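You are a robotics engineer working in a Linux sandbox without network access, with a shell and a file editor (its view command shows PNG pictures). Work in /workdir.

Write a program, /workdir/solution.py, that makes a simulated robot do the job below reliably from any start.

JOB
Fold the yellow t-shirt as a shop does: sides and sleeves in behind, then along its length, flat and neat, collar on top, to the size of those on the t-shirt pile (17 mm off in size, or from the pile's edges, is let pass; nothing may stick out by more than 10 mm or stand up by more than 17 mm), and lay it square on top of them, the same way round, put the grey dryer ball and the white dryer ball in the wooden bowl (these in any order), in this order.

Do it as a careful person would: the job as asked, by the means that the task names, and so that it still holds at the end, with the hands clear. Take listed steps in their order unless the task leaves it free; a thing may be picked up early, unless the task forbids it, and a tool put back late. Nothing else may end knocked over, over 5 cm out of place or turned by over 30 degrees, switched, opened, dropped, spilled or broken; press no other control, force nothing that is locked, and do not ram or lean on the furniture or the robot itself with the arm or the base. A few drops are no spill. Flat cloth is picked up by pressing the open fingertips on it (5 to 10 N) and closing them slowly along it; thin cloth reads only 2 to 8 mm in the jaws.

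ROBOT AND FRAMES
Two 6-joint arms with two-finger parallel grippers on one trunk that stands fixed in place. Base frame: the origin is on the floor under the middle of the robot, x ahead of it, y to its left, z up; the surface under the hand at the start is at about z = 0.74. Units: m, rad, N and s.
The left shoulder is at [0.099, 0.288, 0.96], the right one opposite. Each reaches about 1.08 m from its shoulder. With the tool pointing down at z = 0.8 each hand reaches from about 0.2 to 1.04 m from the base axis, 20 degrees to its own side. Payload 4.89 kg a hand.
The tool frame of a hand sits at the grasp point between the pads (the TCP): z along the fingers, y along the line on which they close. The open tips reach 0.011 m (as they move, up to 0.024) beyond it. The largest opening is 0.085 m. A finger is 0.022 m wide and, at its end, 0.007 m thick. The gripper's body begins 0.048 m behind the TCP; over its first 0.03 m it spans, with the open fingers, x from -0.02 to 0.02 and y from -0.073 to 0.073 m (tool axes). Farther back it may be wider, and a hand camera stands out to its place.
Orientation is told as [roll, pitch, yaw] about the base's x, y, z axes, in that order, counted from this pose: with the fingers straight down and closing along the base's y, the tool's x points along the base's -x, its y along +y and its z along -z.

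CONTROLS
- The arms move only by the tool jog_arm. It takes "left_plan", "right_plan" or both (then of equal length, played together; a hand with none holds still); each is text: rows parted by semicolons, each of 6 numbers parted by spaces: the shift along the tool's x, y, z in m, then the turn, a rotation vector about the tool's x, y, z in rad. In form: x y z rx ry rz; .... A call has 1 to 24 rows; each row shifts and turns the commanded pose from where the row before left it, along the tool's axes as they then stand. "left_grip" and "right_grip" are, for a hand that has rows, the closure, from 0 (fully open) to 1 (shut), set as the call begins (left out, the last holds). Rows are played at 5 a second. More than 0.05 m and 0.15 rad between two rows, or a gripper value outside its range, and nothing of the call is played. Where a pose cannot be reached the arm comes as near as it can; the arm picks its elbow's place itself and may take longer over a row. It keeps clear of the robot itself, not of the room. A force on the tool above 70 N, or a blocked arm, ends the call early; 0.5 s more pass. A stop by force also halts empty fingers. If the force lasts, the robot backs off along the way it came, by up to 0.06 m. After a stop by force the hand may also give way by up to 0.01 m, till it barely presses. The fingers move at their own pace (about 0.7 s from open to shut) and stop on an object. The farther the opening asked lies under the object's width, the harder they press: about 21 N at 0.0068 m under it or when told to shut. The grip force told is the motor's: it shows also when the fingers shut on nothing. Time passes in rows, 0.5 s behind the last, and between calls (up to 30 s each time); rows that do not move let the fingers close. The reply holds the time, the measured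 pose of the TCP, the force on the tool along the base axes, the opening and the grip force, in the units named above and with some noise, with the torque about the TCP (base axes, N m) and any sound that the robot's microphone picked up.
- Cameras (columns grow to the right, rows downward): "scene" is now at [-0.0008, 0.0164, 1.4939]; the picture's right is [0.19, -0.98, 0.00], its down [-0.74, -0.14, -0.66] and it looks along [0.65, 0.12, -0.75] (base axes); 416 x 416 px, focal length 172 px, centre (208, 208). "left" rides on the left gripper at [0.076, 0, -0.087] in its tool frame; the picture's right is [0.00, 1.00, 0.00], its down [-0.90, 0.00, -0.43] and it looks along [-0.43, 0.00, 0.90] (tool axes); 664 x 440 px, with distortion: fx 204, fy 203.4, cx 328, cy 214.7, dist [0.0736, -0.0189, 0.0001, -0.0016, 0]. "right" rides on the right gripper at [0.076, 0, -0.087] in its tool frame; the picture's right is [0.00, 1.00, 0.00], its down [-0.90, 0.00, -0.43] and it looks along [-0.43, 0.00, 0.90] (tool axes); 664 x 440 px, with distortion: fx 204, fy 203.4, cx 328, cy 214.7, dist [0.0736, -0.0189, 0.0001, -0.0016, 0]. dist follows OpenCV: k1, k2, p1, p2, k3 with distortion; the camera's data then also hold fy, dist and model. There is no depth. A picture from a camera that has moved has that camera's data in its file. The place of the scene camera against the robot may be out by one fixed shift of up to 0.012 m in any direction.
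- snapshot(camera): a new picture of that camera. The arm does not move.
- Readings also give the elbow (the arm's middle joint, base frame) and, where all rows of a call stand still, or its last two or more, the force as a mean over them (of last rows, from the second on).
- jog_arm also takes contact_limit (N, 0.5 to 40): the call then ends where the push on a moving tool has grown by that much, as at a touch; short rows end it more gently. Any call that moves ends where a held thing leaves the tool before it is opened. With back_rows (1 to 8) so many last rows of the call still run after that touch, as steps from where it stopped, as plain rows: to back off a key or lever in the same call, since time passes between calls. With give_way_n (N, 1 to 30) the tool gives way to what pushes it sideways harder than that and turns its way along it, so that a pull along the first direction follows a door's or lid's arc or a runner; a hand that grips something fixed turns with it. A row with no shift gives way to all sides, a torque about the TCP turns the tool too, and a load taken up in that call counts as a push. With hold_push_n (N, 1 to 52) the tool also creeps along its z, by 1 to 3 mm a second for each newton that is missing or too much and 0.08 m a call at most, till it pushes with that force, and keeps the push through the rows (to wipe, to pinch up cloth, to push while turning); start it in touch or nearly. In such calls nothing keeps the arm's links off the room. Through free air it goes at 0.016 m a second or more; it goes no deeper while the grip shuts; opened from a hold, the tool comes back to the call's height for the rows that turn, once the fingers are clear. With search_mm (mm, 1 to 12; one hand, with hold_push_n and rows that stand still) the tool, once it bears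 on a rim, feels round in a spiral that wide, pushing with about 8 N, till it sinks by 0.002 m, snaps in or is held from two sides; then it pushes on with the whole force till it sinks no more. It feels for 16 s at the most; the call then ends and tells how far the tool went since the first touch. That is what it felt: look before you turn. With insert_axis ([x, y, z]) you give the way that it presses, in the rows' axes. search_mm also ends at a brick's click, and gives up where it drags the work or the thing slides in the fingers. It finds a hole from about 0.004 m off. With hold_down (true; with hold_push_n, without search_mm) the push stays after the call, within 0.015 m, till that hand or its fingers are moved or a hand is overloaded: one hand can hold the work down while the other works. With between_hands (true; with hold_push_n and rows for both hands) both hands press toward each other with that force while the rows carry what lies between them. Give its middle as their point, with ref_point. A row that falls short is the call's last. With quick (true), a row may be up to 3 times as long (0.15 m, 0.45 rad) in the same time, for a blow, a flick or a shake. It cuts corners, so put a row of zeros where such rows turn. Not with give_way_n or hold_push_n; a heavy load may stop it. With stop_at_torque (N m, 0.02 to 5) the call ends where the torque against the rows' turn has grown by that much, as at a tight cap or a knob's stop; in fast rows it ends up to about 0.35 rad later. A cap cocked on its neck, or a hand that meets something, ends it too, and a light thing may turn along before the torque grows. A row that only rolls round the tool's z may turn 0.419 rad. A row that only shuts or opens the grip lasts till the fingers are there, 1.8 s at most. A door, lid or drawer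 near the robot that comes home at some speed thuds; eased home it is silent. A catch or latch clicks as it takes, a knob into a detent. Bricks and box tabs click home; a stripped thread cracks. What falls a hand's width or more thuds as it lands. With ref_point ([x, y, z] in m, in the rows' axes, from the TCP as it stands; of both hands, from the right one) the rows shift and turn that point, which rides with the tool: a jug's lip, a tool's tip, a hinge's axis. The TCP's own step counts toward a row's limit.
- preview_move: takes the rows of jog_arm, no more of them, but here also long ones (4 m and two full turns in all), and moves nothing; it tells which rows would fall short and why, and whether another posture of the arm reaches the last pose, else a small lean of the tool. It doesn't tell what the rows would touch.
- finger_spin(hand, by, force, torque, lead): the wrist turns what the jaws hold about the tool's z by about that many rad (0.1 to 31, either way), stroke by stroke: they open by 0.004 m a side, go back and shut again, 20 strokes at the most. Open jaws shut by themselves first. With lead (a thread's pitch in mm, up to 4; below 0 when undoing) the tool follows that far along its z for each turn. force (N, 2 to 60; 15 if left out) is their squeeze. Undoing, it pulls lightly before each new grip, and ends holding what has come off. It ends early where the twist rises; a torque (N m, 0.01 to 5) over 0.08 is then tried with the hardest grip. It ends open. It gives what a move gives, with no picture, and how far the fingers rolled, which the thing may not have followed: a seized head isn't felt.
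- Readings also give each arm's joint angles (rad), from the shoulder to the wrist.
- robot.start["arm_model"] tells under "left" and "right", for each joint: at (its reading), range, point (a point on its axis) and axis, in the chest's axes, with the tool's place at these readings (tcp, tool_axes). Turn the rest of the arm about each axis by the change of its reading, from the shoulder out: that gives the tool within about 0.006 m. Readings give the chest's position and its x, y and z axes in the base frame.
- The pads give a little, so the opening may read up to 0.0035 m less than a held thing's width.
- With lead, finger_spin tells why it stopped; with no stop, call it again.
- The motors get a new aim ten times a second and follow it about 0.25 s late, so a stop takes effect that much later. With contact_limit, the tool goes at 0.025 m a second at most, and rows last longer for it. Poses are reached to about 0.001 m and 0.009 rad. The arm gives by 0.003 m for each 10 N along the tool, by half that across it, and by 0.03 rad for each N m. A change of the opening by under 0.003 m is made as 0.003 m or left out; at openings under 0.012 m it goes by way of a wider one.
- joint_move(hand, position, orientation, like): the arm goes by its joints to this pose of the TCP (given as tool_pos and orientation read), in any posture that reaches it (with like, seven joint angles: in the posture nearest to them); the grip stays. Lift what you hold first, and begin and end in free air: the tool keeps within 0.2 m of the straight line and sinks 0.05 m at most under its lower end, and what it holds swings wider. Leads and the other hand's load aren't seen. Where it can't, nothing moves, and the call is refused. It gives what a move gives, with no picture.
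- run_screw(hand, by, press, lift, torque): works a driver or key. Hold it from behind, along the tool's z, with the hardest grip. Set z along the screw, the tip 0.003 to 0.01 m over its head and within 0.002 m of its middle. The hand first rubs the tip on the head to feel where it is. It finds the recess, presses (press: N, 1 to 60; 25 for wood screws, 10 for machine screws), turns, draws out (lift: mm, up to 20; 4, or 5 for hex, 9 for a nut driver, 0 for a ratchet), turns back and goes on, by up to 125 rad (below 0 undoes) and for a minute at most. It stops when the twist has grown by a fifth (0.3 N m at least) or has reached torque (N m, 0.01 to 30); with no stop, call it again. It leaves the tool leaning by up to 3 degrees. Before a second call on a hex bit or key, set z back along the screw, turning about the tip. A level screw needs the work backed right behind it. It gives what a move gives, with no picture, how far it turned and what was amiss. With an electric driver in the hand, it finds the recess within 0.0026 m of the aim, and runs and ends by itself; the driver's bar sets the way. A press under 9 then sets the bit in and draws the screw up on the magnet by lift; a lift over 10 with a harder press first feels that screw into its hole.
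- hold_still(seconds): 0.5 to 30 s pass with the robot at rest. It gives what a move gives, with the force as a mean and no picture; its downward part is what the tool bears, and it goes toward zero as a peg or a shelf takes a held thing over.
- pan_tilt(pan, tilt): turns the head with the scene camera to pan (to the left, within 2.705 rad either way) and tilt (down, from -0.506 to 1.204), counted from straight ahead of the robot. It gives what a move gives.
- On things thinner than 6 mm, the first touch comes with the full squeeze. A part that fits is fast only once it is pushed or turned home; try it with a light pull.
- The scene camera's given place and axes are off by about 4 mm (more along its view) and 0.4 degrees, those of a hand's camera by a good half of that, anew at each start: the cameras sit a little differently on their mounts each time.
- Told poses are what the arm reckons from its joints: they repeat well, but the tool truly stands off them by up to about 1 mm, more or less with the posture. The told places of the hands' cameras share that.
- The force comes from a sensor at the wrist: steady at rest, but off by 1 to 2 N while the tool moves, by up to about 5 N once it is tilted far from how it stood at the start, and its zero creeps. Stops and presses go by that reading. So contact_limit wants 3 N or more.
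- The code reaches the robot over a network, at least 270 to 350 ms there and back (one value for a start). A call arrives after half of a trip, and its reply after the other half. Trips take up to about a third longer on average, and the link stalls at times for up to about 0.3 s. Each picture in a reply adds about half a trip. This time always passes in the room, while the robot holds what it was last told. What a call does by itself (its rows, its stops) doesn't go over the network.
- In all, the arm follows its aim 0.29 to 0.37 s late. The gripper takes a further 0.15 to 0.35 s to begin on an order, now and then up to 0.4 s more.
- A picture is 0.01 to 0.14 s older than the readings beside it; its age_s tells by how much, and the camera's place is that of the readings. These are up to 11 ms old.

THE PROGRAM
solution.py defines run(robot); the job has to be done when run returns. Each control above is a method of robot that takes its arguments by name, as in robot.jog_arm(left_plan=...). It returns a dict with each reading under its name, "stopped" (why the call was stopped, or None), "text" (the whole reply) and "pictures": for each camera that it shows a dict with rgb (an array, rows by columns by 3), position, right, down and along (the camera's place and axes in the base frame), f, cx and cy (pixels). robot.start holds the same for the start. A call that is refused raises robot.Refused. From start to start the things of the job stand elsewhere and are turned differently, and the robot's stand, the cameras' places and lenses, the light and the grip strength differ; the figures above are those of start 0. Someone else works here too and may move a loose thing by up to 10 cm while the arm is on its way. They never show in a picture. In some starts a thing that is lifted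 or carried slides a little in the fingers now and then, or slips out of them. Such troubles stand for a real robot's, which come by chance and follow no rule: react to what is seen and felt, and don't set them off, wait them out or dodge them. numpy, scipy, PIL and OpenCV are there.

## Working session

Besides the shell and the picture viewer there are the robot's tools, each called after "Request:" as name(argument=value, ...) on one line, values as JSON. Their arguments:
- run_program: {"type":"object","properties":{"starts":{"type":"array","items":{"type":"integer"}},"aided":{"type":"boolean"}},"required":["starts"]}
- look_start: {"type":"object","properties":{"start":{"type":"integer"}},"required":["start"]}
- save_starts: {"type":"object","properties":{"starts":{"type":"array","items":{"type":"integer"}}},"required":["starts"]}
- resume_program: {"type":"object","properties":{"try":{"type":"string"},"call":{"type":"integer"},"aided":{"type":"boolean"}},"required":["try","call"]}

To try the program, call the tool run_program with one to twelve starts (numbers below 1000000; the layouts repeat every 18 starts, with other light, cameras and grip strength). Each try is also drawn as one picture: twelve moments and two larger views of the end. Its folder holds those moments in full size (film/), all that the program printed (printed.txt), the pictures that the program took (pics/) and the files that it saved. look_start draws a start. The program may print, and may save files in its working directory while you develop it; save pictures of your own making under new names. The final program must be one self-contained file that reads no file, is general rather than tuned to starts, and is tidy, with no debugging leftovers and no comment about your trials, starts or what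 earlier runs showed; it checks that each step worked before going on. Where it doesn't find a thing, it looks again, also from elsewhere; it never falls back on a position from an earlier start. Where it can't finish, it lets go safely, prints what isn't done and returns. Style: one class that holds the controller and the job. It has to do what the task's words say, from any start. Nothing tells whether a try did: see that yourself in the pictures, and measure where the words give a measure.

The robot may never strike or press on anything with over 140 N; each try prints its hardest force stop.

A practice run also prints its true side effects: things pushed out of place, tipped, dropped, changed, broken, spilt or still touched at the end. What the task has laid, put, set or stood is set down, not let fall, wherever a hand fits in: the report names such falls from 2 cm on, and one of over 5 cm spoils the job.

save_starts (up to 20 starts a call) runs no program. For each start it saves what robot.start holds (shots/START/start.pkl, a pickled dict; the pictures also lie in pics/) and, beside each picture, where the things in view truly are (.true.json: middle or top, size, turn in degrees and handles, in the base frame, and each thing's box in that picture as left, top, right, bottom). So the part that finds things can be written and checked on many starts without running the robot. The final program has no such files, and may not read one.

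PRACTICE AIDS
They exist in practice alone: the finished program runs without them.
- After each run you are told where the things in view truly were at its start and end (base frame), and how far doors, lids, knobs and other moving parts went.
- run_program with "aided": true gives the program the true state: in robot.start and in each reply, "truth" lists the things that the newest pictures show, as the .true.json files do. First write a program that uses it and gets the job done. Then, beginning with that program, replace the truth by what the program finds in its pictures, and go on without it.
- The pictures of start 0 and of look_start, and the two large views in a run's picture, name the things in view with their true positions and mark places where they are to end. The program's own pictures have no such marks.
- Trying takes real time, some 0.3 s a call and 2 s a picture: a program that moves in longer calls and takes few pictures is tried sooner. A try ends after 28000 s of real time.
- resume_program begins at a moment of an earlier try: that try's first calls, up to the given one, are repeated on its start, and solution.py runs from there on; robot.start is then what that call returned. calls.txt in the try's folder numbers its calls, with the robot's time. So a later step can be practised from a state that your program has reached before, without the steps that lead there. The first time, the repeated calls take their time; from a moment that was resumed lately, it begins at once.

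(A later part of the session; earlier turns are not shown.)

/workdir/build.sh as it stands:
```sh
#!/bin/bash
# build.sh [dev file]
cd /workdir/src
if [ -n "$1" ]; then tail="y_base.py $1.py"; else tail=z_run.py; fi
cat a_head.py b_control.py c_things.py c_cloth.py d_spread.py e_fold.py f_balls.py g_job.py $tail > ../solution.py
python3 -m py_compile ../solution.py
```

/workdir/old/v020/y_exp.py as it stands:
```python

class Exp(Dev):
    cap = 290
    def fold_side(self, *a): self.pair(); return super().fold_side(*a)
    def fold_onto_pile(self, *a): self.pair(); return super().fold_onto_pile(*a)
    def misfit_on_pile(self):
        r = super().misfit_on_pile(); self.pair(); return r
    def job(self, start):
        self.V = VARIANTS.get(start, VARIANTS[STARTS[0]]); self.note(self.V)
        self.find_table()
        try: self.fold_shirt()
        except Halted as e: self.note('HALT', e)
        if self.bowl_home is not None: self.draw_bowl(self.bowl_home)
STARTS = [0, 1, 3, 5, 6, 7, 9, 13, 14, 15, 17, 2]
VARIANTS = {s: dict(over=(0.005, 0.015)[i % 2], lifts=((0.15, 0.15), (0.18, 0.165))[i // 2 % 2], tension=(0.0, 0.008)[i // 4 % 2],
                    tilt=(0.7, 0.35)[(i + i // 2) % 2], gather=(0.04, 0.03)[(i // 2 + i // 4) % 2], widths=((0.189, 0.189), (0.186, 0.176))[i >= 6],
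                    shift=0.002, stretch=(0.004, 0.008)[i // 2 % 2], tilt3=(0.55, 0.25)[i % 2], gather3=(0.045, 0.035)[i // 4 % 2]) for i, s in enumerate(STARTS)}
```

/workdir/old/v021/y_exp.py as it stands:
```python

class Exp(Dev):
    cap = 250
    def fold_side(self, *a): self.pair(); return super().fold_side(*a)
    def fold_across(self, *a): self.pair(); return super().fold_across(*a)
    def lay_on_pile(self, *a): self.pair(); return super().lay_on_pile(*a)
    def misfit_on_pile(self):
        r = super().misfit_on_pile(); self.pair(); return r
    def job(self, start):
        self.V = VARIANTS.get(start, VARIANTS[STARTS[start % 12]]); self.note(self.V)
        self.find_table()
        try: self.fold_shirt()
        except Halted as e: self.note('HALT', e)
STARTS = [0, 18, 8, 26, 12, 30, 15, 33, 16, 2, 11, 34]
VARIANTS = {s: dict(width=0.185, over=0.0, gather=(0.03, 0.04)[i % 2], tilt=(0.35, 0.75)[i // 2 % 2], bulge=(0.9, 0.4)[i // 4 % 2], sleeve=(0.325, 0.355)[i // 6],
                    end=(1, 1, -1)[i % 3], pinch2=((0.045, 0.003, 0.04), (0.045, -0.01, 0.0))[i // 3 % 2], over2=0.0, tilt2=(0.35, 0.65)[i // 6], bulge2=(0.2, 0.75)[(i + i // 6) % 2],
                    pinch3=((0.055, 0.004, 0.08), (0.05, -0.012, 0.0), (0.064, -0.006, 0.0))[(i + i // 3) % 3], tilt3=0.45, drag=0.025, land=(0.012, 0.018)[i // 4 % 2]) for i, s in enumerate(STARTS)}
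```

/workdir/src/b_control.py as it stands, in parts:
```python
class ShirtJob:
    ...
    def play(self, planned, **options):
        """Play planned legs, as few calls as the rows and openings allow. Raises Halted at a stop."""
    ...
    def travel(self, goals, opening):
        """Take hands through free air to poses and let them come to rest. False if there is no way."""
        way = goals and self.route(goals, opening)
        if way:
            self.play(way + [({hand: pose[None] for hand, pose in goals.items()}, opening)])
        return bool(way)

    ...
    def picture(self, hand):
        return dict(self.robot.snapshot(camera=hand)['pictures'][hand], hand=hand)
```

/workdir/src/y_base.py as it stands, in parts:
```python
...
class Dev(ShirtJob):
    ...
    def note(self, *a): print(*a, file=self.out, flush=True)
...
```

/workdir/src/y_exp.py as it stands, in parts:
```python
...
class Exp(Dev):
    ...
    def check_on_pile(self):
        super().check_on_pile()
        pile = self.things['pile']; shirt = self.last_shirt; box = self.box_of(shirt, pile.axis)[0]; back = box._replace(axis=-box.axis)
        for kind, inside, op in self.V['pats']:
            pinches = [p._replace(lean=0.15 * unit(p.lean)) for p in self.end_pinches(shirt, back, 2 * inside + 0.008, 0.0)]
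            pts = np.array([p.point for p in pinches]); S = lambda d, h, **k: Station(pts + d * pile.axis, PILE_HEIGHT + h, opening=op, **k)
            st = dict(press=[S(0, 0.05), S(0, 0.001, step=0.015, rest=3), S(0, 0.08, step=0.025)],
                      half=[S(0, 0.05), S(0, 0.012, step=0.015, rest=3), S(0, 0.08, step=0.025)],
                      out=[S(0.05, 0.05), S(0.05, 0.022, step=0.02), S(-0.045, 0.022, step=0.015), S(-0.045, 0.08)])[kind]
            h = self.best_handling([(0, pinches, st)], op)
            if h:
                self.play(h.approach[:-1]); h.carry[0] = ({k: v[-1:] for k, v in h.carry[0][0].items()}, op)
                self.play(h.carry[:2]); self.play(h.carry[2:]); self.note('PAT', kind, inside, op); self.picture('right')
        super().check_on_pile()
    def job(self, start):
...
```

```bash
cd /workdir; export OMP_NUM_THREADS=1 OPENBLAS_NUM_THREADS=1; python3 - <<'E'
s=open('src/y_exp.py').read()
s=s.replace("""                self.play(h.approach[:-1]); h.carry[0] = ({k: v[-1:] for k, v in h.carry[0][0].items()}, op)
                self.play(h.carry[:2]); self.play(h.carry[2:]); self.note('PAT', kind, inside, op); self.picture('right')""",
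"""                self.play(h.approach[:-1])
                if not self.travel({k: v[-1] for k, v in h.carry[0][0].items()}, op): continue
                self.play(h.carry[1:2]); self.play(h.carry[2:]); self.note('PAT', kind, inside, op); self.picture('right')""")
open('src/y_exp.py','w').write(s)
E
./build.sh y_exp; time python3 mock.py "[5, 7, 13, 17, 9, 1, 3, 4, 6, 10, 18, 11]" | cut -c1-260; grep -hE "A go|Not done|Traceback|Error|TIME" v/mock*.txt | sort | uniq -c; grep -A12 -B3 "PAT" v/mock3.txt | cut -c1-200 | head -40
```

```text
5 [0.51 0.01] [0.49 0.02] t 343 cpu 6 pics 37 <pile -0.35> l0.16/0.1s lr0.10/0.2s rl0.09/0.2s rl-1.43/0.3s lr0.18/0.1s rl0.52/0.2s rl0.05/0.1s lr0.25/0.2s rl0.20/0.1s rl0.18/0.1s <pile -0.13> balls [0.028 0.023] 
7 [ 0.3  -0.16] [ 0.28 -0.08] t 284 cpu 6 pics 36 <bowl 0.19> l0.23/0.2s lr0.03/0.1s rl0.02/0.4s rl-3.57/0.1s rl0.02/0.1s lr0.18/0.1s rl0.02/0.1s FAIL/0.1s <pile -0.31> lr0.05/0.1s rl0.35/0.1s rl0.15/0.1s <bowl 0.04> <pile -0.77> balls [0.027 0.025] 
13 [ 0.48 -0.16] [ 0.46 -0.08] t 293 cpu 7 pics 36 <bowl 0.19> r0.43/0.2s lr0.15/0.2s rl0.14/0.8s rl-3.57/0.2s rl0.38/0.1s rl0.85/0.1s rl0.02/0.1s FAIL/0.1s <pile -0.31> lr0.05/0.1s rl0.17/0.1s rl0.15/0.1s <bowl 0.02> <pile -0.81> balls [0.028 0.024] 
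17 [0.57 0.01] [0.55 0.04] t 263 cpu 5 pics 29 l0.39/0.1s lr0.94/0.2s rl0.95/0.3s rl-3.20/0.3s lr0.32/0.1s rl2.39/0.2s rl0.05/0.1s lr0.90/0.2s rl0.17/0.0s rl0.15/0.0s balls [0.027 0.024] 
9 [ 0.48 -0.04] [0.46 0.  ] t 279 cpu 5 pics 30 l0.15/0.1s lr0.05/0.2s rl0.05/0.3s rl-2.15/0.2s lr0.17/0.1s rl0.29/0.2s rl0.05/0.1s lr0.89/0.2s rl0.30/0.1s rl0.24/0.0s balls [0.028 0.024] 
1 [0.3 0. ] [0.28 0.  ] t 248 cpu 6 pics 28 l0.01/0.1s lr0.03/0.1s rl0.03/0.8s rl-3.57/0.2s rl0.06/0.2s lr0.06/0.1s rl0.05/0.1s lr0.60/0.2s FAIL/0.1s FAIL/0.1s balls [0.027 0.024] 
3 [ 0.3  -0.06] [ 0.28 -0.01] t 248 cpu 5 pics 29 l0.01/0.1s lr0.02/0.2s rl0.02/0.4s rl-3.57/0.2s rl0.05/0.2s lr0.07/0.1s rl0.05/0.1s lr0.83/0.2s rl1.65/0.1s rl1.63/0.1s balls [0.027 0.024] 
4 [0.43 0.  ] [0.41 0.  ] t 263 cpu 5 pics 30 l0.06/0.1s lr0.03/0.1s rl0.03/0.3s rl-3.57/0.2s lr0.09/0.1s rl0.21/0.2s rl0.05/0.1s lr0.49/0.2s rl0.28/0.0s rl0.26/0.0s balls [0.028 0.024] 
6 [ 0.3  -0.05] [0.28 0.01] t 259 cpu 5 pics 29 l0.01/0.1s lr0.02/0.2s rl0.02/0.4s rl-3.57/0.3s rl0.07/0.2s lr0.05/0.1s rl0.05/0.1s lr1.32/0.2s FAIL/0.0s rl1.28/0.1s balls [0.027 0.024] 
10 [0.43 0.  ] [0.41 0.  ] t 263 cpu 5 pics 30 l0.07/0.1s lr0.03/0.1s rl0.03/0.3s rl-3.01/0.2s lr0.10/0.1s rl0.20/0.2s rl0.05/0.1s lr0.49/0.2s rl0.30/0.0s rl0.28/0.0s balls [0.028 0.024] 
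18 [0.33 0.02] [0.31 0.06] t 278 cpu 6 pics 31 l0.01/0.1s lr0.03/0.1s rl0.03/0.7s rl-3.57/0.3s rl0.15/0.1s lr0.02/0.2s rl0.05/0.1s lr0.02/0.1s rl0.16/0.0s rl0.14/0.0s balls [0.027 0.024] 
11 [0.43 0.  ] [0.41 0.  ] t 280 cpu 6 pics 31 l0.06/0.1s lr0.03/0.1s rl0.03/0.3s rl-3.57/0.3s lr0.09/0.1s rl0.21/0.2s rl0.05/0.1s lr0.11/0.2s rl0.22/0.1s rl0.20/0.0s balls [0.027 0.024] 
[4] t 178.9 n3 o0.000  |l [0.286, -0.327, 0.832, -1.536, 0.102, 0.866] F0 w0.004 |r [0.292, -0.478, 0.832, 1.606, -0.095, -0.31] F0 w0.004
[4] t 181.0 n6 o0.000  |l [0.286, -0.327, 0.794, -1.536, 0.037, 0.754] F0 w0.004 |r [0.292, -0.478, 0.794, 1.606, 0.009, -0.25] F0 w0.004
[4] t 182.5 n3 o0.000  |l [0.286, -0.327, 0.862, -1.536, 0.177, 0.996] F0 w0.004 |r [0.292, -0.478, 0.862, 1.606, -0.051, -0.354] F0 w0.004
PAT half 0.025 0.0
  PIC#17 right
plan (('right', 'left'), np.float64(1.63))
[4] t 184.4 n2 o0.000  |l [0.286, -0.327, 0.872, -1.536, 0.527, 0.65] F0 w0.004 |r [0.292, -0.478, 0.872, 1.606, 0.009, -0.25] F0 w0.004
[4] t 185.9 n3 o0.000  |l [0.286, -0.327, 0.832, -1.536, 0.102, 0.866] F0 w0.004 |r [0.292, -0.478, 0.832, 1.606, -0.095, -0.31] F0 w0.004
[4] t 188.2 n7 o0.000  |l [0.286, -0.327, 0.783, -1.536, 0.037, 0.754] F0 w0.004 |r [0.292, -0.478, 0.783, 1.606, 0.009, -0.25] F0 w0.004
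[4] t 189.9 n4 o0.000  |l [0.286, -0.327, 0.862, -1.536, 0.177, 0.996] F0 w0.004 |r [0.292, -0.478, 0.862, 1.606, -0.051, -0.354] F0 w0.004
PAT press 0.025 0.0
  PIC#18 right
[4] t 192.8 n7 o0.085  |l [0.45, 0.162, 0.99, 0.0, 0.0, 0.0] F0 w0.085 |r [0.379, -0.338, 0.954, 1.571, 0.0, 0.12] F0 w0.085
  PIC#19 right
SEEN
box [0.2308 0.1904] widths [0.1912 0.1895] stray 0.0011
beyond far,left / near,right [[0.004, 0.0037], [0.0039, 0.0045]] size [0.008  0.0082]
CHECK 0.0082 / 0.0110 ok
print to end 0.1652 aside 0.0004
CHECK 0.0011 / 0.0060 ok
[4] t 194.7 n2 o0.085  |l [0.45, 0.162, 0.99, 0.0, 0.0, 0.0] F0 w0.085 |r [0.289, -0.338, 0.954, 1.571, 0.0, 0.12] F0 w0.085
  PIC#20 right
PAIRED
real	0m35.095s
user	1m5.478s
sys	0m2.682s
```

```bash
cd /workdir; mkdir -p old/v023 && cp src/*.py old/v023/
```

```text
(no output)
```

Request:
run_program(starts=[5,7,13,17,9,1,3,4,6,10,18,11], aided=true)

```text
start 5: the program ran to its end; ended at 351 s after 193 calls; force stops 0; side effects: none; picture: runs/023_start5/film.png
truly, at the start (base frame, m): yellow t-shirt middle [0.651, 0.487, 0.766], its own corners (two of the hem, then the upper outer ends) [[0.668, 0.479, 0.741], [0.64, 0.539, 0.741], [0.621, 0.577, 0.745], [0.71, 0.408, 0.741]], the middle of its top edge [0.661, 0.602, 0.741], 24% lying open; grey dryer ball middle [0.928, -0.128, 0.765], turned -108.0 degrees; bowl top [0.896, 0.532, 0.746], turned -103.0 degrees; white dryer ball middle [0.901, -0.276, 0.765], turned -103.0 degrees
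truly, at the end (base frame, m): yellow t-shirt middle [0.741, 0.03, 0.75], its own corners (two of the hem, then the upper outer ends) [[0.962, 0.045, 0.759], [0.936, -0.089, 0.752], [0.629, -0.055, 0.755], [0.634, -0.011, 0.762]], the middle of its top edge [0.544, 0.034, 0.742], 50% lying open; grey dryer ball middle [0.96, -0.455, 0.765], turned -79.0 degrees; bowl top [0.896, 0.532, 0.746], turned -103.0 degrees; white dryer ball middle [0.836, 0.003, 0.768], turned -103.0 degrees; folded blue t-shirt middle [0.665, -0.141, 0.771], turned -75.0 degrees; folded green t-shirt middle [0.669, -0.137, 0.75], turned -75.0 degrees
Handling the shirt was broken off: the fingers shut on nothing
A go at folding the t-shirt onto the pile ended early: a side of the shirt could not be folded in.
Not done: folding the t-shirt onto the pile.
A go at putting the balls in the bowl ended early: a ball is not where it was.
A go at putting the balls in the bowl ended early: not all things of the job are in sight.
A go at putting the balls in the bowl ended early: not all things of the job are in sight.
A go at putting the balls in the bowl ended early: not all things of the job are in sight.
A go at putting the balls in the bowl ended early: not all things of the job are in sight.
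Not done: putting the balls in the bowl.

start 7: the program ran to its end; ended at 359 s after 163 calls; force stops 1, the hardest at 70 N; side effects: none; picture: runs/023_start7/film.png
truly, at the start (base frame, m): yellow t-shirt middle [0.409, 0.011, 0.766], its own corners (two of the hem, then the upper outer ends) [[0.428, 0.007, 0.741], [0.386, 0.059, 0.741], [0.359, 0.092, 0.745], [0.485, -0.052, 0.741]], the middle of its top edge [0.393, 0.125, 0.741], 24% lying open; grey dryer ball middle [0.721, -0.731, 0.765], turned -97.0 degrees; bowl top [0.577, 0.045, 0.746], turned -90.0 degrees; white dryer ball middle [0.624, -0.74, 0.765], turned -127.0 degrees; wooden bowl middle [0.577, 0.045, 0.763], turned -90.0 degrees; folded blue t-shirt middle [0.419, -0.775, 0.771], turned -78.0 degrees; folded green t-shirt middle [0.421, -0.777, 0.75], turned -80.0 degrees
truly, at the end (base frame, m): yellow t-shirt middle [0.421, -0.796, 0.794], its own corners (two of the hem, then the upper outer ends) [[0.524, -0.779, 0.791], [0.535, -0.804, 0.794], [0.452, -0.833, 0.791], [0.437, -0.839, 0.805]], the middle of its top edge [0.518, -0.781, 0.796], 26% lying open; grey dryer ball middle [0.557, 0.024, 0.771], turned -80.0 degrees; bowl top [0.577, 0.051, 0.746], turned -91.0 degrees; white dryer ball middle [0.594, 0.067, 0.771], turned -85.0 degrees; wooden bowl middle [0.577, 0.051, 0.763], turned -91.0 degrees
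A go at putting the pile back ended early: stopped in row 4 (right hand): the force on the tool passed its limit at 70 N (the readings are from after the stop); the commanded pose is now the measured one.

start 13: the program ran to its end; ended at 380 s after 172 calls; force stops 0; side effects: sk pile was pushed out of place; picture: runs/023_start13/film.png
truly, at the start (base frame, m): yellow t-shirt middle [0.61, -0.05, 0.766], its own corners (two of the hem, then the upper outer ends) [[0.626, -0.058, 0.741], [0.599, 0.003, 0.741], [0.58, 0.041, 0.745], [0.668, -0.13, 0.741]], the middle of its top edge [0.621, 0.065, 0.741], 24% lying open; grey dryer ball middle [0.812, -0.723, 0.765], turned -58.0 degrees; bowl top [0.851, 0.019, 0.746], turned -88.0 degrees; white dryer ball middle [0.809, -0.824, 0.765], turned -102.0 degrees; wooden bowl middle [0.851, 0.019, 0.763], turned -88.0 degrees
truly, at the end (base frame, m): yellow t-shirt middle [0.619, -0.81, 0.793], its own corners (two of the hem, then the upper outer ends) [[0.717, -0.774, 0.787], [0.733, -0.812, 0.789], [0.633, -0.855, 0.79], [0.636, -0.838, 0.806]], the middle of its top edge [0.724, -0.797, 0.789], 27% lying open; grey dryer ball middle [0.882, 0.042, 0.771], turned 1.0 degrees; bowl top [0.851, 0.024, 0.746], turned -86.0 degrees; white dryer ball middle [0.835, 0.018, 0.771], turned -94.0 degrees
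A go at putting the pile back ended early: the pile could not be moved.

start 17: the program ran to its end; ended at 337 s after 151 calls; force stops 0; side effects: none; picture: runs/023_start17/film.png
truly, at the start (base frame, m): yellow t-shirt middle [0.735, 0.302, 0.766], its own corners (two of the hem, then the upper outer ends) [[0.752, 0.294, 0.741], [0.723, 0.354, 0.741], [0.703, 0.392, 0.745], [0.795, 0.224, 0.741]], the middle of its top edge [0.743, 0.417, 0.741], 24% lying open; grey dryer ball middle [0.923, -0.341, 0.765], turned -56.0 degrees; bowl top [0.96, 0.426, 0.746], turned -104.0 degrees; white dryer ball middle [0.916, -0.441, 0.765], turned -103.0 degrees; folded blue t-shirt middle [0.723, -0.332, 0.771], turned -93.0 degrees; folded green t-shirt middle [0.721, -0.344, 0.75], turned -96.0 degrees
truly, at the end (base frame, m): yellow t-shirt middle [0.702, -0.318, 0.798], its own corners (two of the hem, then the upper outer ends) [[0.779, -0.304, 0.799], [0.736, -0.256, 0.785], [0.755, -0.409, 0.783], [0.694, -0.351, 0.793]], the middle of its top edge [0.812, -0.334, 0.788], 27% lying open; grey dryer ball middle [0.991, 0.429, 0.771], turned -38.0 degrees; bowl top [0.96, 0.426, 0.746], turned -104.0 degrees; white dryer ball middle [0.94, 0.422, 0.771], turned -164.0 degrees; folded blue t-shirt middle [0.723, -0.332, 0.771], turned -93.0 degrees; folded green t-shirt middle [0.721, -0.344, 0.75], turned -96.0 degrees

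start 9: the program ran to its end; ended at 347 s after 161 calls; force stops 0; side effects: none; picture: runs/023_start9/film.png
truly, at the start (base frame, m): yellow t-shirt middle [0.639, 0.383, 0.766], its own corners (two of the hem, then the upper outer ends) [[0.657, 0.376, 0.741], [0.626, 0.435, 0.741], [0.606, 0.472, 0.745], [0.702, 0.307, 0.741]], the middle of its top edge [0.645, 0.498, 0.741], 24% lying open; grey dryer ball middle [0.948, -0.212, 0.765], turned -87.0 degrees; bowl top [0.843, 0.313, 0.746], turned -105.0 degrees; white dryer ball middle [0.889, -0.429, 0.765], turned -118.0 degrees; folded blue t-shirt middle [0.62, -0.427, 0.771], turned -99.0 degrees; folded green t-shirt middle [0.617, -0.44, 0.75], turned -102.0 degrees
truly, at the end (base frame, m): yellow t-shirt middle [0.617, -0.44, 0.794], its own corners (two of the hem, then the upper outer ends) [[0.712, -0.435, 0.789], [0.702, -0.472, 0.805], [0.672, -0.441, 0.787], [0.626, -0.503, 0.796]], the middle of its top edge [0.722, -0.451, 0.792], 25% lying open; grey dryer ball middle [0.815, 0.318, 0.771], turned -90.0 degrees; bowl top [0.843, 0.313, 0.746], turned -105.0 degrees; white dryer ball middle [0.868, 0.314, 0.771], turned -124.0 degrees; folded blue t-shirt middle [0.62, -0.427, 0.771], turned -99.0 degrees; folded green t-shirt middle [0.617, -0.44, 0.75], turned -102.0 degrees

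start 1: the program ran to its end; ended at 308 s after 138 calls; force stops 0; side effects: none; picture: runs/023_start1/film.png
truly, at the start (base frame, m): yellow t-shirt middle [0.354, 0.384, 0.766], its own corners (two of the hem, then the upper outer ends) [[0.369, 0.373, 0.741], [0.354, 0.438, 0.741], [0.345, 0.479, 0.745], [0.394, 0.294, 0.741]], the middle of its top edge [0.389, 0.494, 0.741], 23% lying open; grey dryer ball middle [0.479, -0.232, 0.765], turned -78.0 degrees; bowl top [0.628, 0.461, 0.746], turned -64.0 degrees; white dryer ball middle [0.608, -0.27, 0.765], turned -88.0 degrees; wooden bowl middle [0.628, 0.461, 0.763], turned -64.0 degrees
truly, at the end (base frame, m): yellow t-shirt middle [0.361, -0.395, 0.795], its own corners (two of the hem, then the upper outer ends) [[0.461, -0.348, 0.794], [0.458, -0.375, 0.792], [0.382, -0.376, 0.787], [0.374, -0.432, 0.794]], the middle of its top edge [0.465, -0.378, 0.802], 26% lying open; grey dryer ball middle [0.592, 0.469, 0.772], turned -60.0 degrees; bowl top [0.628, 0.461, 0.746], turned -64.0 degrees; white dryer ball middle [0.65, 0.459, 0.771], turned -31.0 degrees; folded blue t-shirt middle [0.367, -0.388, 0.771], turned -84.0 degrees; folded green t-shirt middle [0.369, -0.393, 0.75], turned -86.0 degrees; wooden bowl middle [0.628, 0.461, 0.763], turned -64.0 degrees

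start 3: the program ran to its end; ended at 277 s after 127 calls; force stops 0; side effects: none; picture: runs/023_start3/film.png
truly, at the start (base frame, m): yellow t-shirt middle [0.321, 0.374, 0.766], its own corners (two of the hem, then the upper outer ends) [[0.339, 0.368, 0.741], [0.303, 0.424, 0.741], [0.28, 0.46, 0.745], [0.389, 0.303, 0.741]], the middle of its top edge [0.317, 0.489, 0.741], 24% lying open; grey dryer ball middle [0.693, -0.32, 0.765], turned -119.0 degrees; bowl top [0.542, 0.274, 0.746], turned -89.0 degrees; white dryer ball middle [0.641, -0.406, 0.765], turned -117.0 degrees; wooden bowl middle [0.542, 0.274, 0.763], turned -89.0 degrees; laundry whitener box middle [0.84, 0.55, 0.825], turned -84.0 degrees; folded blue t-shirt middle [0.379, -0.399, 0.771], turned -88.0 degrees
truly, at the end (base frame, m): yellow t-shirt middle [0.368, -0.401, 0.795], its own corners (two of the hem, then the upper outer ends) [[0.47, -0.37, 0.807], [0.482, -0.415, 0.792], [0.34, -0.408, 0.787], [0.399, -0.435, 0.802]], the middle of its top edge [0.467, -0.393, 0.797], 27% lying open; grey dryer ball middle [0.554, 0.297, 0.771], turned -59.0 degrees; bowl top [0.542, 0.274, 0.746], turned -89.0 degrees; white dryer ball middle [0.535, 0.25, 0.771], turned -111.0 degrees; folded blue t-shirt middle [0.379, -0.399, 0.771], turned -88.0 degrees; wooden bowl middle [0.542, 0.274, 0.763], turned -89.0 degrees; folded green t-shirt middle [0.379, -0.407, 0.75], turned -90.0 degrees

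start 4: the program ran to its end; ended at 315 s after 150 calls; force stops 0; side effects: none; picture: runs/023_start4/film.png
truly, at the start (base frame, m): yellow t-shirt middle [0.574, 0.255, 0.766], its own corners (two of the hem, then the upper outer ends) [[0.591, 0.246, 0.741], [0.565, 0.308, 0.741], [0.548, 0.346, 0.745], [0.63, 0.173, 0.741]], the middle of its top edge [0.589, 0.369, 0.741], 24% lying open; grey dryer ball middle [0.782, -0.323, 0.765], turned -82.0 degrees; bowl top [0.796, 0.45, 0.746], turned -63.0 degrees; white dryer ball middle [0.837, -0.48, 0.765], turned -106.0 degrees; folded blue t-shirt middle [0.574, -0.441, 0.771], turned -94.0 degrees; wooden bowl middle [0.796, 0.45, 0.763], turned -63.0 degrees; folded green t-shirt middle [0.572, -0.454, 0.75], turned -97.0 degrees
truly, at the end (base frame, m): yellow t-shirt middle [0.569, -0.435, 0.794], its own corners (two of the hem, then the upper outer ends) [[0.665, -0.421, 0.794], [0.659, -0.456, 0.792], [0.621, -0.409, 0.791], [0.587, -0.474, 0.797]], the middle of its top edge [0.671, -0.458, 0.783], 27% lying open; grey dryer ball middle [0.821, 0.451, 0.771], turned -80.0 degrees; bowl top [0.796, 0.45, 0.746], turned -63.0 degrees; white dryer ball middle [0.768, 0.452, 0.771], turned -111.0 degrees; folded blue t-shirt middle [0.574, -0.441, 0.771], turned -94.0 degrees; folded green t-shirt middle [0.572, -0.454, 0.75], turned -97.0 degrees

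start 6: the program ran to its end; ended at 353 s after 158 calls; force stops 0; side effects: none; picture: runs/023_start6/film.png
truly, at the start (base frame, m): yellow t-shirt middle [0.354, 0.476, 0.766], its own corners (two of the hem, then the upper outer ends) [[0.37, 0.465, 0.741], [0.351, 0.529, 0.741], [0.338, 0.569, 0.745], [0.401, 0.389, 0.741]], the middle of its top edge [0.381, 0.587, 0.741], 24% lying open; grey dryer ball middle [0.597, -0.302, 0.765], turned -68.0 degrees; bowl top [0.592, 0.304, 0.746], turned -59.0 degrees; white dryer ball middle [0.677, -0.347, 0.765], turned -107.0 degrees; wooden bowl middle [0.592, 0.304, 0.763], turned -59.0 degrees; laundry whitener box middle [0.84, 0.65, 0.825], turned -84.0 degrees; folded blue t-shirt middle [0.358, -0.367, 0.771], turned -86.0 degrees
truly, at the end (base frame, m): yellow t-shirt middle [0.341, -0.358, 0.793], its own corners (two of the hem, then the upper outer ends) [[0.429, -0.338, 0.793], [0.434, -0.371, 0.795], [0.361, -0.302, 0.791], [0.369, -0.409, 0.795]], the middle of its top edge [0.441, -0.36, 0.788], 26% lying open; grey dryer ball middle [0.578, 0.288, 0.771], turned -79.0 degrees; bowl top [0.592, 0.304, 0.746], turned -59.0 degrees; white dryer ball middle [0.61, 0.327, 0.771], turned -53.0 degrees; folded blue t-shirt middle [0.371, -0.358, 0.771], turned -85.0 degrees; folded green t-shirt middle [0.369, -0.362, 0.75], turned -88.0 degrees; wooden bowl middle [0.592, 0.304, 0.763], turned -59.0 degrees
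A go at folding the t-shirt onto the pile ended early: the folded shirt is not flat.
Not done: folding the t-shirt onto the pile.

start 10: the program ran to its end; ended at 318 s after 147 calls; force stops 0; side effects: none; picture: runs/023_start10/film.png
truly, at the start (base frame, m): yellow t-shirt middle [0.592, 0.344, 0.766], its own corners (two of the hem, then the upper outer ends) [[0.61, 0.337, 0.741], [0.576, 0.395, 0.741], [0.554, 0.431, 0.745], [0.659, 0.271, 0.741]], the middle of its top edge [0.592, 0.459, 0.741], 24% lying open; grey dryer ball middle [0.855, -0.326, 0.765], turned -70.0 degrees; bowl top [0.784, 0.364, 0.746], turned -64.0 degrees; white dryer ball middle [0.767, -0.392, 0.765], turned -119.0 degrees; wooden bowl middle [0.784, 0.364, 0.763], turned -64.0 degrees; folded blue t-shirt middle [0.563, -0.463, 0.771], turned -92.0 degrees
truly, at the end (base frame, m): yellow t-shirt middle [0.559, -0.46, 0.793], its own corners (two of the hem, then the upper outer ends) [[0.654, -0.443, 0.793], [0.652, -0.482, 0.788], [0.589, -0.424, 0.791], [0.576, -0.522, 0.796]], the middle of its top edge [0.663, -0.465, 0.783], 27% lying open; grey dryer ball middle [0.754, 0.371, 0.771], turned -84.0 degrees; bowl top [0.784, 0.364, 0.746], turned -64.0 degrees; white dryer ball middle [0.807, 0.361, 0.771], turned -122.0 degrees; folded blue t-shirt middle [0.563, -0.463, 0.771], turned -92.0 degrees; folded green t-shirt middle [0.561, -0.474, 0.75], turned -95.0 degrees

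start 18: the program ran to its end; ended at 339 s after 157 calls; force stops 0; side effects: none; picture: runs/023_start18/film.png
truly, at the start (base frame, m): yellow t-shirt middle [0.494, 0.42, 0.766], its own corners (two of the hem, then the upper outer ends) [[0.513, 0.415, 0.741], [0.472, 0.468, 0.741], [0.446, 0.502, 0.745], [0.568, 0.355, 0.741]], the middle of its top edge [0.48, 0.534, 0.741], 24% lying open; grey dryer ball middle [0.778, -0.198, 0.765], turned -91.0 degrees; bowl top [0.662, 0.4, 0.746], turned -110.0 degrees; white dryer ball middle [0.672, -0.347, 0.765], turned -103.0 degrees; wooden bowl middle [0.662, 0.4, 0.763], turned -110.0 degrees; folded blue t-shirt middle [0.473, -0.317, 0.771], turned -90.0 degrees; folded green t-shirt middle [0.472, -0.326, 0.75], turned -93.0 degrees; laundry whitener box middle [0.94, 0.65, 0.825], turned -84.0 degrees
truly, at the end (base frame, m): yellow t-shirt middle [0.454, -0.327, 0.793], its own corners (two of the hem, then the upper outer ends) [[0.561, -0.286, 0.791], [0.562, -0.311, 0.788], [0.487, -0.262, 0.791], [0.467, -0.381, 0.795]], the middle of its top edge [0.555, -0.365, 0.794], 27% lying open; grey dryer ball middle [0.688, 0.398, 0.771], turned -93.0 degrees; bowl top [0.663, 0.4, 0.746], turned -110.0 degrees; white dryer ball middle [0.637, 0.403, 0.771], turned -110.0 degrees; folded blue t-shirt middle [0.473, -0.317, 0.771], turned -90.0 degrees; folded green t-shirt middle [0.472, -0.326, 0.75], turned -93.0 degrees; wooden bowl middle [0.663, 0.4, 0.763], turned -110.0 degrees

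start 11: the program ran to its end; ended at 330 s after 142 calls; force stops 0; side effects: none; picture: runs/023_start11/film.png
truly, at the start (base frame, m): yellow t-shirt middle [0.578, 0.351, 0.766], its own corners (two of the hem, then the upper outer ends) [[0.597, 0.348, 0.741], [0.553, 0.398, 0.741], [0.524, 0.43, 0.745], [0.657, 0.292, 0.741]], the middle of its top edge [0.556, 0.464, 0.741], 24% lying open; grey dryer ball middle [0.875, -0.294, 0.765], turned -76.0 degrees; bowl top [0.744, 0.371, 0.746], turned -99.0 degrees; white dryer ball middle [0.771, -0.487, 0.765], turned -63.0 degrees; wooden bowl middle [0.744, 0.371, 0.763], turned -99.0 degrees; folded blue t-shirt middle [0.576, -0.378, 0.771], turned -90.0 degrees; folded green t-shirt middle [0.574, -0.387, 0.75], turned -93.0 degrees
truly, at the end (base frame, m): yellow t-shirt middle [0.549, -0.353, 0.8], its own corners (two of the hem, then the upper outer ends) [[0.64, -0.349, 0.791], [0.493, -0.252, 0.756], [0.548, -0.352, 0.783], [0.558, -0.393, 0.789]], the middle of its top edge [0.687, -0.385, 0.783], 27% lying open; grey dryer ball middle [0.717, 0.375, 0.771], turned -79.0 degrees; bowl top [0.744, 0.371, 0.746], turned -99.0 degrees; white dryer ball middle [0.768, 0.369, 0.771], turned -76.0 degrees; folded blue t-shirt middle [0.576, -0.378, 0.771], turned -90.0 degrees; folded green t-shirt middle [0.574, -0.387, 0.75], turned -93.0 degrees; wooden bowl middle [0.744, 0.371, 0.763], turned -99.0 degrees
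A go at folding the t-shirt onto the pile ended early: the shirt is not true to the pile.
Not done: folding the t-shirt onto the pile.
```

```bash
cd /workdir; for s in 5 7 13 17 9 1 3 4 6 10 18 11; do echo "== $s $(head -1 runs/023_start$s/log.txt)"; grep -E "^(fit|CHECK|PAT|box|beyond|print to|first moved|drag|ends|sleeves|hem)" runs/023_start$s/log.txt | cut -c1-110 | sed -e 's/^fit \([0-9.]*\) hem \([0-9.]*\) neck \([0-9.]*\).*/fit \1 h\2 n\3/' -e 's/^\(drag\|ends\|sleeves\|hem\) .*/>\1/' | tr '\n' ';' ; echo; done
```

```text
== 5 {'hem': (0.028, 0.004, 0.015, 0.012, 0.4), 'tilt': 0.0, 'over2': 0.008, 'tilt2': 0.0, 'bulge2': 0.7, 'side_lean': 0.1, 'tilt3': -0.3, 'drag': 0.025, 'pats': [('press', 0.025, 0.0), ('out', 0.025, 0.0)]}
fit 0.33 h0.00 n0.00;>drag;fit 0.37 h0.19 n0.00;>ends;fit 0.63 h0.00 n0.17;>sleeves;fit 0.84 h1.00 n0.00;>hem;fit 1.47 h1.00 n1.00;first moved [0.0116 0.0101];CHECK 0.0025 / 0.0150 ok;
== 7 {'hem': (0.028, 0.004, 0.015, 0.012, 0.4), 'tilt': -0.25, 'over2': 0.008, 'tilt2': 0.0, 'bulge2': 0.4, 'side_lean': 0.1, 'tilt3': -0.3, 'drag': 0.025, 'pats': [('out', 0.025, 0.0), ('press', 0.035, 0.03)]}
fit 0.33 h0.00 n0.00;>drag;fit 0.38 h0.00 n0.74;>ends;fit 0.76 h0.00 n0.74;>sleeves;fit 0.89 h1.00 n0.00;>hem;fit 1.41 h1.00 n1.00;first moved [0.0134 0.0083];CHECK 0.0019 / 0.0150 ok;box [0.4573 0.1748] widths [0.176  0.1736] stray 0.002;CHECK 0.0020 / 0.0150 ok;box [0.224  0.1796] widths [0.1835 0.1757] stray 0.002;print to end 0.1646 aside 0.0032;CHECK 0.0020 / 0.0120 ok;box [0.217  0.1708] widths [0.1792 0.1624] stray 0.0024;beyond far,left / near,right [[0.002, -0.0024], [-0.0064, -0.0007]] size [-0.0044 -0.003 ];CHECK 0.0064 / 0.0110 ok;print to end 0.1574 aside 0.0045;CHECK 0.0024 / 0.0060 ok;CHECK 0.0340 / 0.0370 ok;box [0.217  0.1708] widths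 [0.1792 0.1624] stray 0.0024;PAT out 0.025 0.0;PAT press 0.035 0.03;box [0.2142 0.172 ] widths [0.1743 0.1697] stray 0.0033;beyond far,left / near,right [[-0.0071, -0.0043], [-0.0007, -0.0002]] size [-0.0078 -0.0045];CHECK 0.0078 / 0.0110 ok;print to end 0.1610 aside 0.0063;CHECK 0.0033 / 0.0060 ok;CHECK 0.0350 / 0.0370 ok;box [0.2156 0.1717] widths [0.1754 0.168 ] stray 0.0032;box [0.226  0.1722] widths [0.1793 0.1651] stray 0.0028;
== 13 {'hem': (0.028, 0.004, 0.015, 0.012, -0.2), 'tilt': 0.0, 'over2': 0.008, 'tilt2': 0.0, 'bulge2': 0.4, 'side_lean': 0.1, 'tilt3': -0.3, 'drag': 0.025, 'pats': [('press', 0.012, 0.0), ('press', 0.04, 0.0)]}
fit 0.34 h0.00 n0.00;>drag;fit 0.39 h0.00 n0.74;>ends;fit 0.66 h0.00 n0.23;>sleeves;fit 0.91 h1.00 n0.00;>hem;fit 1.39 h1.00 n0.97;first moved [0.0207 0.0141];CHECK 0.0016 / 0.0150 ok;box [0.4476 0.1796] widths [0.1815 0.1777] stray 0.0024;CHECK 0.0036 / 0.0150 ok;box [0.2239 0.1877] widths [0.1937 0.1817] stray 0.0019;print to end 0.1690 aside 0.0027;CHECK 0.0019 / 0.0120 ok;box [0.2174 0.1874] widths [0.1988 0.1761] stray 0.0045;beyond far,left / near,right [[-0.0049, 0.0033], [0.0015, 0.0136]] size [-0.0034  0.0169];CHECK 0.0169 / 0.0110 the shirt is not true to the pile;print to end 0.1585 aside -0.0008;CHECK 0.0045 / 0.0060 ok;CHECK 0.0410 / 0.0370 the folded shirt is not flat;box [0.2174 0.1874] widths [0.1988 0.1761] stray 0.0045;PAT press 0.012 0.0;PAT press 0.04 0.0;box [0.2164 0.1876] widths [0.1944 0.1807] stray 0.0027;beyond far,left / near,right [[-0.0168, 0.0033], [0.012, 0.0104]] size [-0.0048  0.0137];CHECK 0.0168 / 0.0110 the shirt is not true to the pile;print to end 0.1598 aside -0.0001;CHECK 0.0027 / 0.0060 ok;CHECK 0.0360 / 0.0370 ok;box [0.2176 0.1876] widths [0.1937 0.1816] stray 0.0029;box [0.2513 0.2005] widths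 [0.222 0.179] stray 0.0066;box [0.251  0.1999] widths [0.2211 0.1786] stray 0.0067;box [0.251  0.1997] widths [0.2201 0.1793] stray 0.0066;box [0.2596 0.1968] widths [0.191  0.2026] stray 0.0223;box [0.2249 0.1884] widths [0.1912 0.1856] stray 0.0027;
== 17 {'hem': (0.028, 0.004, 0.015, 0.012, -0.2), 'tilt': -0.25, 'over2': 0.008, 'tilt2': -0.25, 'bulge2': 0.7, 'side_lean': 0.1, 'tilt3': -0.3, 'drag': 0.025, 'pats': [('half', 0.025, 0.0), ('press', 0.025, 0.0)]}
fit 0.34 h0.00 n0.00;>drag;fit 0.38 h0.00 n0.79;>ends;fit 0.61 h0.00 n0.23;>sleeves;fit 0.83 h1.00 n0.00;>hem;fit 1.43 h1.00 n1.00;first moved [ 0.0115 -0.0058];CHECK 0.0024 / 0.0150 ok;box [0.4324 0.1718] widths [0.1689 0.1746] stray 0.0025;CHECK 0.0046 / 0.0150 ok;box [0.2339 0.1901] widths [0.1892 0.1911] stray 0.0058;print to end 0.1546 aside 0.0031;CHECK 0.0058 / 0.0120 ok;box [0.2231 0.1823] widths [0.1752 0.1894] stray 0.0023;beyond far,left / near,right [[-0.0046, 0.0186], [0.0072, 0.0063]] size [0.0026 0.0249];CHECK 0.0249 / 0.0110 the shirt is not true to the pile;print to end 0.1366 aside 0.0064;CHECK 0.0023 / 0.0060 ok;CHECK 0.0390 / 0.0370 the folded shirt is not flat;box [0.2231 0.1823] widths [0.1752 0.1894] stray 0.0023;PAT half 0.025 0.0;PAT press 0.025 0.0;box [0.2213 0.1821] widths [0.1721 0.192 ] stray 0.0034;beyond far,left / near,right [[-0.0058, 0.0155], [0.0059, 0.0064]] size [0.     0.0219];CHECK 0.0219 / 0.0110 the shirt is not true to the pile;print to end 0.1381 aside 0.0065;CHECK 0.0034 / 0.0060 ok;CHECK 0.0380 / 0.0370 the folded shirt is not flat;
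== 9 {'hem': (0.028, 0.004, 0.015, 0.012, 0.4), 'tilt': 0.0, 'over2': 0.008, 'tilt2': -0.25, 'bulge2': 0.7, 'side_lean': 0.1, 'tilt3': -0.3, 'drag': 0.025, 'pats': [('out', 0.025, 0.0), ('press', 0.035, 0.03)]}
fit 0.34 h0.00 n0.00;>drag;fit 0.35 h0.70 n0.00;>ends;fit 0.60 h0.00 n0.14;>sleeves;fit 0.89 h1.00 n0.00;>hem;fit 1.52 h1.00 n1.00;first moved [0.0172 0.0069];CHECK 0.0020 / 0.0150 ok;box [0.4376 0.1717] widths [0.1708 0.1726] stray 0.0019;CHECK 0.0043 / 0.0150 ok;box [0.2171 0.1753] widths [0.1813 0.1694] stray 0.0011;print to end 0.1371 aside 0.0059;CHECK 0.0011 / 0.0120 ok;box [0.228 0.17 ] widths [0.1773 0.1626] stray 0.0021;beyond far,left / near,right [[0.025, -0.0048], [-0.0181, 0.0122]] size [0.007  0.0074];CHECK 0.0250 / 0.0110 the shirt is not true to the pile;print to end 0.1447 aside 0.0051;CHECK 0.0021 / 0.0060 ok;CHECK 0.0280 / 0.0370 ok;box [0.228 0.17 ] widths [0.1773 0.1626] stray 0.0021;PAT out 0.025 0.0;PAT press 0.035 0.03;box [0.2194 0.1698] widths [0.163  0.1767] stray 0.0023;beyond far,left / near,right [[0.0079, -0.0161], [-0.0095, 0.0088]] size [-0.0016 -0.0072];CHECK 0.0161 / 0.0110 the shirt is not true to the pile;print to end 0.1525 aside 0.0012;CHECK 0.0023 / 0.0060 ok;CHECK 0.0240 / 0.0370 ok;
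== 1 {'hem': (0.028, 0.004, 0.015, 0.012, 0.4), 'tilt': -0.25, 'over2': 0.008, 'tilt2': -0.25, 'bulge2': 0.4, 'side_lean': 0.1, 'tilt3': -0.3, 'drag': 0.025, 'pats': [('press', 0.012, 0.0), ('press', 0.04, 0.0)]}
fit 0.34 h0.00 n0.00;>drag;fit 0.38 h0.00 n0.00;>ends;fit 0.65 h0.00 n0.23;>sleeves;fit 0.93 h1.00 n0.00;>hem;fit 1.22 h1.00 n1.00;first moved [0.017  0.0092];CHECK 0.0031 / 0.0150 ok;box [0.448  0.1722] widths [0.1718 0.1725] stray 0.0034;CHECK 0.0038 / 0.0150 ok;box [0.2193 0.1797] widths [0.1892 0.1702] stray 0.0017;print to end 0.1622 aside -0.0102;CHECK 0.0017 / 0.0120 ok;box [0.2197 0.1762] widths [0.1929 0.1595] stray 0.0027;beyond far,left / near,right [[0.0079, -0.009], [-0.0093, 0.0143]] size [-0.0013  0.0053];CHECK 0.0143 / 0.0110 the shirt is not true to the pile;print to end 0.1583 aside -0.0092;CHECK 0.0027 / 0.0060 ok;CHECK 0.0370 / 0.0370 ok;box [0.2197 0.1762] widths [0.1929 0.1595] stray 0.0027;box [0.2192 0.1765] widths [0.1933 0.1597] stray 0.0026;beyond far,left / near,right [[0.0069, -0.0093], [-0.0093, 0.0145]] size [-0.0024  0.0052];CHECK 0.0145 / 0.0110 the shirt is not true to the pile;print to end 0.1579 aside -0.0096;CHECK 0.0026 / 0.0060 ok;CHECK 0.0380 / 0.0370 the folded shirt is not flat;
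== 3 {'hem': (0.028, 0.004, 0.015, 0.012, -0.2), 'tilt': 0.0, 'over2': 0.008, 'tilt2': 0.0, 'bulge2': 0.4, 'side_lean': 0.1, 'tilt3': -0.3, 'drag': 0.05, 'pats': [('half', 0.025, 0.0), ('press', 0.025, 0.0)]}
fit 0.33 h0.00 n0.00;>drag;fit 0.36 h0.00 n0.00;>ends;fit 0.74 h0.00 n0.89;>sleeves;fit 0.85 h1.00 n0.00;>hem;fit 1.39 h1.00 n1.00;first moved [0.0137 0.0145];CHECK 0.0028 / 0.0150 ok;box [0.442  0.1745] widths [0.1734 0.1756] stray 0.0058;CHECK 0.0058 / 0.0150 ok;box [0.2196 0.1832] widths [0.1833 0.1831] stray 0.0043;print to end 0.1653 aside -0.0022;CHECK 0.0043 / 0.0120 ok;box [0.2176 0.1821] widths [0.1857 0.1785] stray 0.003;beyond far,left / near,right [[0.0026, 0.0033], [-0.0061, 0.005]] size [-0.0035  0.0083];CHECK 0.0083 / 0.0110 ok;print to end 0.1591 aside -0.0027;CHECK 0.0030 / 0.0060 ok;CHECK 0.0320 / 0.0370 ok;box [0.2176 0.1821] widths [0.1857 0.1785] stray 0.003;box [0.2183 0.1824] widths [0.1854 0.1793] stray 0.0032;beyond far,left / near,right [[0.0035, 0.0033], [-0.0061, 0.005]] size [-0.0026  0.0083];CHECK 0.0083 / 0.0110 ok;print to end 0.1593 aside -0.0026;CHECK 0.0032 / 0.0060 ok;CHECK 0.0290 / 0.0370 ok;
== 4 {'hem': (0.028, 0.004, 0.015, 0.012, -0.2), 'tilt': -0.25, 'over2': 0.008, 'tilt2': 0.0, 'bulge2': 0.7, 'side_lean': 0.1, 'tilt3': -0.3, 'drag': 0.05, 'pats': [('press', 0.025, 0.0), ('out', 0.025, 0.0)]}
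fit 0.34 h0.00 n0.00;>drag;fit 0.43 h0.00 n1.00;>ends;fit 0.65 h0.00 n0.37;>sleeves;fit 0.92 h1.00 n0.00;>hem;fit 1.41 h1.00 n1.00;first moved [0.0126 0.0097];CHECK 0.0022 / 0.0150 ok;box [0.4442 0.1749] widths [0.176  0.1738] stray 0.0013;CHECK 0.0013 / 0.0150 ok;box [0.226  0.1808] widths [0.188  0.1737] stray 0.0038;print to end 0.1547 aside -0.0005;CHECK 0.0038 / 0.0120 ok;box [0.2246 0.176 ] widths [0.1835 0.1685] stray 0.0028;beyond far,left / near,right [[0.0061, 0.0131], [-0.0021, -0.0045]] size [0.004  0.0087];CHECK 0.0131 / 0.0110 the shirt is not true to the pile;print to end 0.1460 aside 0.0020;CHECK 0.0028 / 0.0060 ok;CHECK 0.0340 / 0.0370 ok;box [0.2246 0.176 ] widths [0.1835 0.1685] stray 0.0028;PAT press 0.025 0.0;PAT out 0.025 0.0;box [0.225  0.1772] widths [0.1817 0.1726] stray 0.003;beyond far,left / near,right [[0.0046, 0.0104], [-0.0009, -0.0029]] size [0.0036 0.0075];CHECK 0.0104 / 0.0110 ok;print to end 0.1468 aside 0.0016;CHECK 0.0030 / 0.0060 ok;CHECK 0.0320 / 0.0370 ok;
== 6 {'hem': (0.028, 0.004, 0.015, 0.012, 0.4), 'tilt': 0.0, 'over2': 0.008, 'tilt2': 0.0, 'bulge2': 0.7, 'side_lean': 0.1, 'tilt3': -0.3, 'drag': 0.05, 'pats': [('press', 0.012, 0.0), ('press', 0.04, 0.0)]}
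fit 0.34 h0.00 n0.00;>drag;fit 0.35 h0.00 n0.00;>ends;fit 0.66 h0.00 n0.00;>sleeves;fit 0.93 h1.00 n0.00;>hem;fit 1.42 h1.00 n1.00;first moved [0.0121 0.0137];CHECK 0.0024 / 0.0150 ok;box [0.4446 0.176 ] widths [0.1751 0.1768] stray 0.0026;CHECK 0.0026 / 0.0150 ok;box [0.2296 0.1782] widths [0.1842 0.1722] stray 0.0027;print to end 0.1583 aside -0.0016;CHECK 0.0027 / 0.0120 ok;box [0.2147 0.1777] widths [0.1825 0.1729] stray 0.0031;beyond far,left / near,right [[-0.0024, 0.0092], [-0.0048, -0.0022]] size [-0.0072  0.007 ];CHECK 0.0092 / 0.0110 ok;print to end 0.1375 aside -0.0016;CHECK 0.0031 / 0.0060 ok;CHECK 0.0300 / 0.0370 ok;box [0.2147 0.1777] widths [0.1825 0.1729] stray 0.0031;PAT press 0.012 0.0;PAT press 0.04 0.0;box [0.2112 0.1804] widths [0.1788 0.1819] stray 0.0032;beyond far,left / near,right [[-0.0212, 0.0071], [0.01, -0.0012]] size [-0.0112  0.0059];CHECK 0.0212 / 0.0110 the shirt is not true to the pile;print to end 0.1363 aside -0.0032;CHECK 0.0032 / 0.0060 ok;CHECK 0.0690 / 0.0370 the folded shirt is not flat;box [0.2115 0.1786] widths [0.1772 0.1801] stray 0.0024;box [0.215 0.179] widths [0.1773 0.1808] stray 0.0028;
== 10 {'hem': (0.028, 0.004, 0.015, 0.012, 0.4), 'tilt': -0.25, 'over2': 0.008, 'tilt2': -0.25, 'bulge2': 0.4, 'side_lean': 0.1, 'tilt3': -0.3, 'drag': 0.05, 'pats': [('half', 0.025, 0.0), ('press', 0.025, 0.0)]}
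fit 0.33 h0.00 n0.00;>drag;fit 0.36 h0.79 n0.00;>ends;fit 0.70 h0.00 n0.91;>sleeves;fit 0.87 h1.00 n0.00;>hem;fit 1.40 h1.00 n1.00;first moved [ 0.0073 -0.    ];CHECK 0.0028 / 0.0150 ok;box [0.4393 0.1782] widths [0.1786 0.1778] stray 0.0025;CHECK 0.0025 / 0.0150 ok;box [0.222  0.1834] widths [0.1879 0.1789] stray 0.0024;print to end 0.1516 aside 0.0079;CHECK 0.0024 / 0.0120 ok;box [0.2126 0.1801] widths [0.1841 0.1762] stray 0.0016;beyond far,left / near,right [[0.0007, 0.0095], [-0.0102, -0.0014]] size [-0.0095  0.0081];CHECK 0.0102 / 0.0110 ok;print to end 0.1363 aside 0.0095;CHECK 0.0016 / 0.0060 ok;CHECK 0.0270 / 0.0370 ok;box [0.2126 0.1801] widths [0.1841 0.1762] stray 0.0016;PAT half 0.025 0.0;PAT press 0.025 0.0;box [0.2144 0.1805] widths [0.1818 0.1792] stray 0.0021;beyond far,left / near,right [[-0.001, 0.0077], [-0.007, -0.0003]] size [-0.0079  0.0074];CHECK 0.0079 / 0.0110 ok;print to end 0.1387 aside 0.0092;CHECK 0.0021 / 0.0060 ok;CHECK 0.0240 / 0.0370 ok;
== 18 {'hem': (0.028, 0.004, 0.015, 0.012, -0.2), 'tilt': 0.0, 'over2': 0.008, 'tilt2': -0.25, 'bulge2': 0.4, 'side_lean': 0.1, 'tilt3': -0.3, 'drag': 0.05, 'pats': [('press', 0.025, 0.0), ('out', 0.025, 0.0)]}
fit 0.34 h0.00 n0.00;>drag;fit 0.35 h0.00 n0.00;>ends;fit 0.58 h0.00 n0.62;>sleeves;fit 0.82 h0.98 n0.00;>hem;fit 1.49 h1.00 n1.00;first moved [0.021  0.0158];CHECK 0.0017 / 0.0150 ok;box [0.4428 0.1721] widths [0.1661 0.178 ] stray 0.004;CHECK 0.0040 / 0.0150 ok;box [0.2216 0.1762] widths [0.1788 0.1735] stray 0.0019;print to end 0.1499 aside -0.0123;CHECK 0.0019 / 0.0120 ok;box [0.223  0.1717] widths [0.1735 0.17  ] stray 0.0042;beyond far,left / near,right [[0.0101, -0.0047], [-0.0081, -0.0023]] size [ 0.002 -0.007];CHECK 0.0101 / 0.0110 ok;print to end 0.1476 aside -0.0137;CHECK 0.0057 / 0.0060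 ok;CHECK 0.0330 / 0.0370 ok;box [0.223  0.1717] widths [0.1735 0.17  ] stray 0.0042;PAT press 0.025 0.0;PAT out 0.025 0.0;box [0.2222 0.1773] widths [0.1694 0.1851] stray 0.002;beyond far,left / near,right [[-0.0106, -0.0121], [0.0113, 0.0139]] size [0.0006 0.0018];CHECK 0.0139 / 0.0110 the shirt is not true to the pile;print to end 0.1594 aside -0.0194;CHECK 0.0114 / 0.0060 something sticks out of the folded shirt;CHECK 0.0320 / 0.0370 ok;
== 11 {'hem': (0.028, 0.004, 0.015, 0.012, -0.2), 'tilt': -0.25, 'over2': 0.008, 'tilt2': -0.25, 'bulge2': 0.7, 'side_lean': 0.1, 'tilt3': -0.3, 'drag': 0.05, 'pats': [('out', 0.025, 0.0), ('press', 0.035, 0.03)]}
fit 0.33 h0.00 n0.00;>drag;fit 0.36 h0.13 n0.00;>ends;fit 0.70 h0.00 n0.68;>sleeves;fit 0.85 h1.00 n0.00;>hem;fit 1.42 h1.00 n1.00;first moved [0.0206 0.0084];CHECK 0.0014 / 0.0150 ok;box [0.4478 0.1738] widths [0.1692 0.1784] stray 0.0028;CHECK 0.0028 / 0.0150 ok;box [0.2321 0.1823] widths [0.182  0.1827] stray 0.0028;print to end 0.1531 aside -0.0109;CHECK 0.0028 / 0.0120 ok;box [0.2388 0.1788] widths [0.2004 0.1571] stray 0.0041;beyond far,left / near,right [[0.0119, 0.0389], [0.006, -0.004]] size [0.0179 0.035 ];CHECK 0.0389 / 0.0110 the shirt is not true to the pile;
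```

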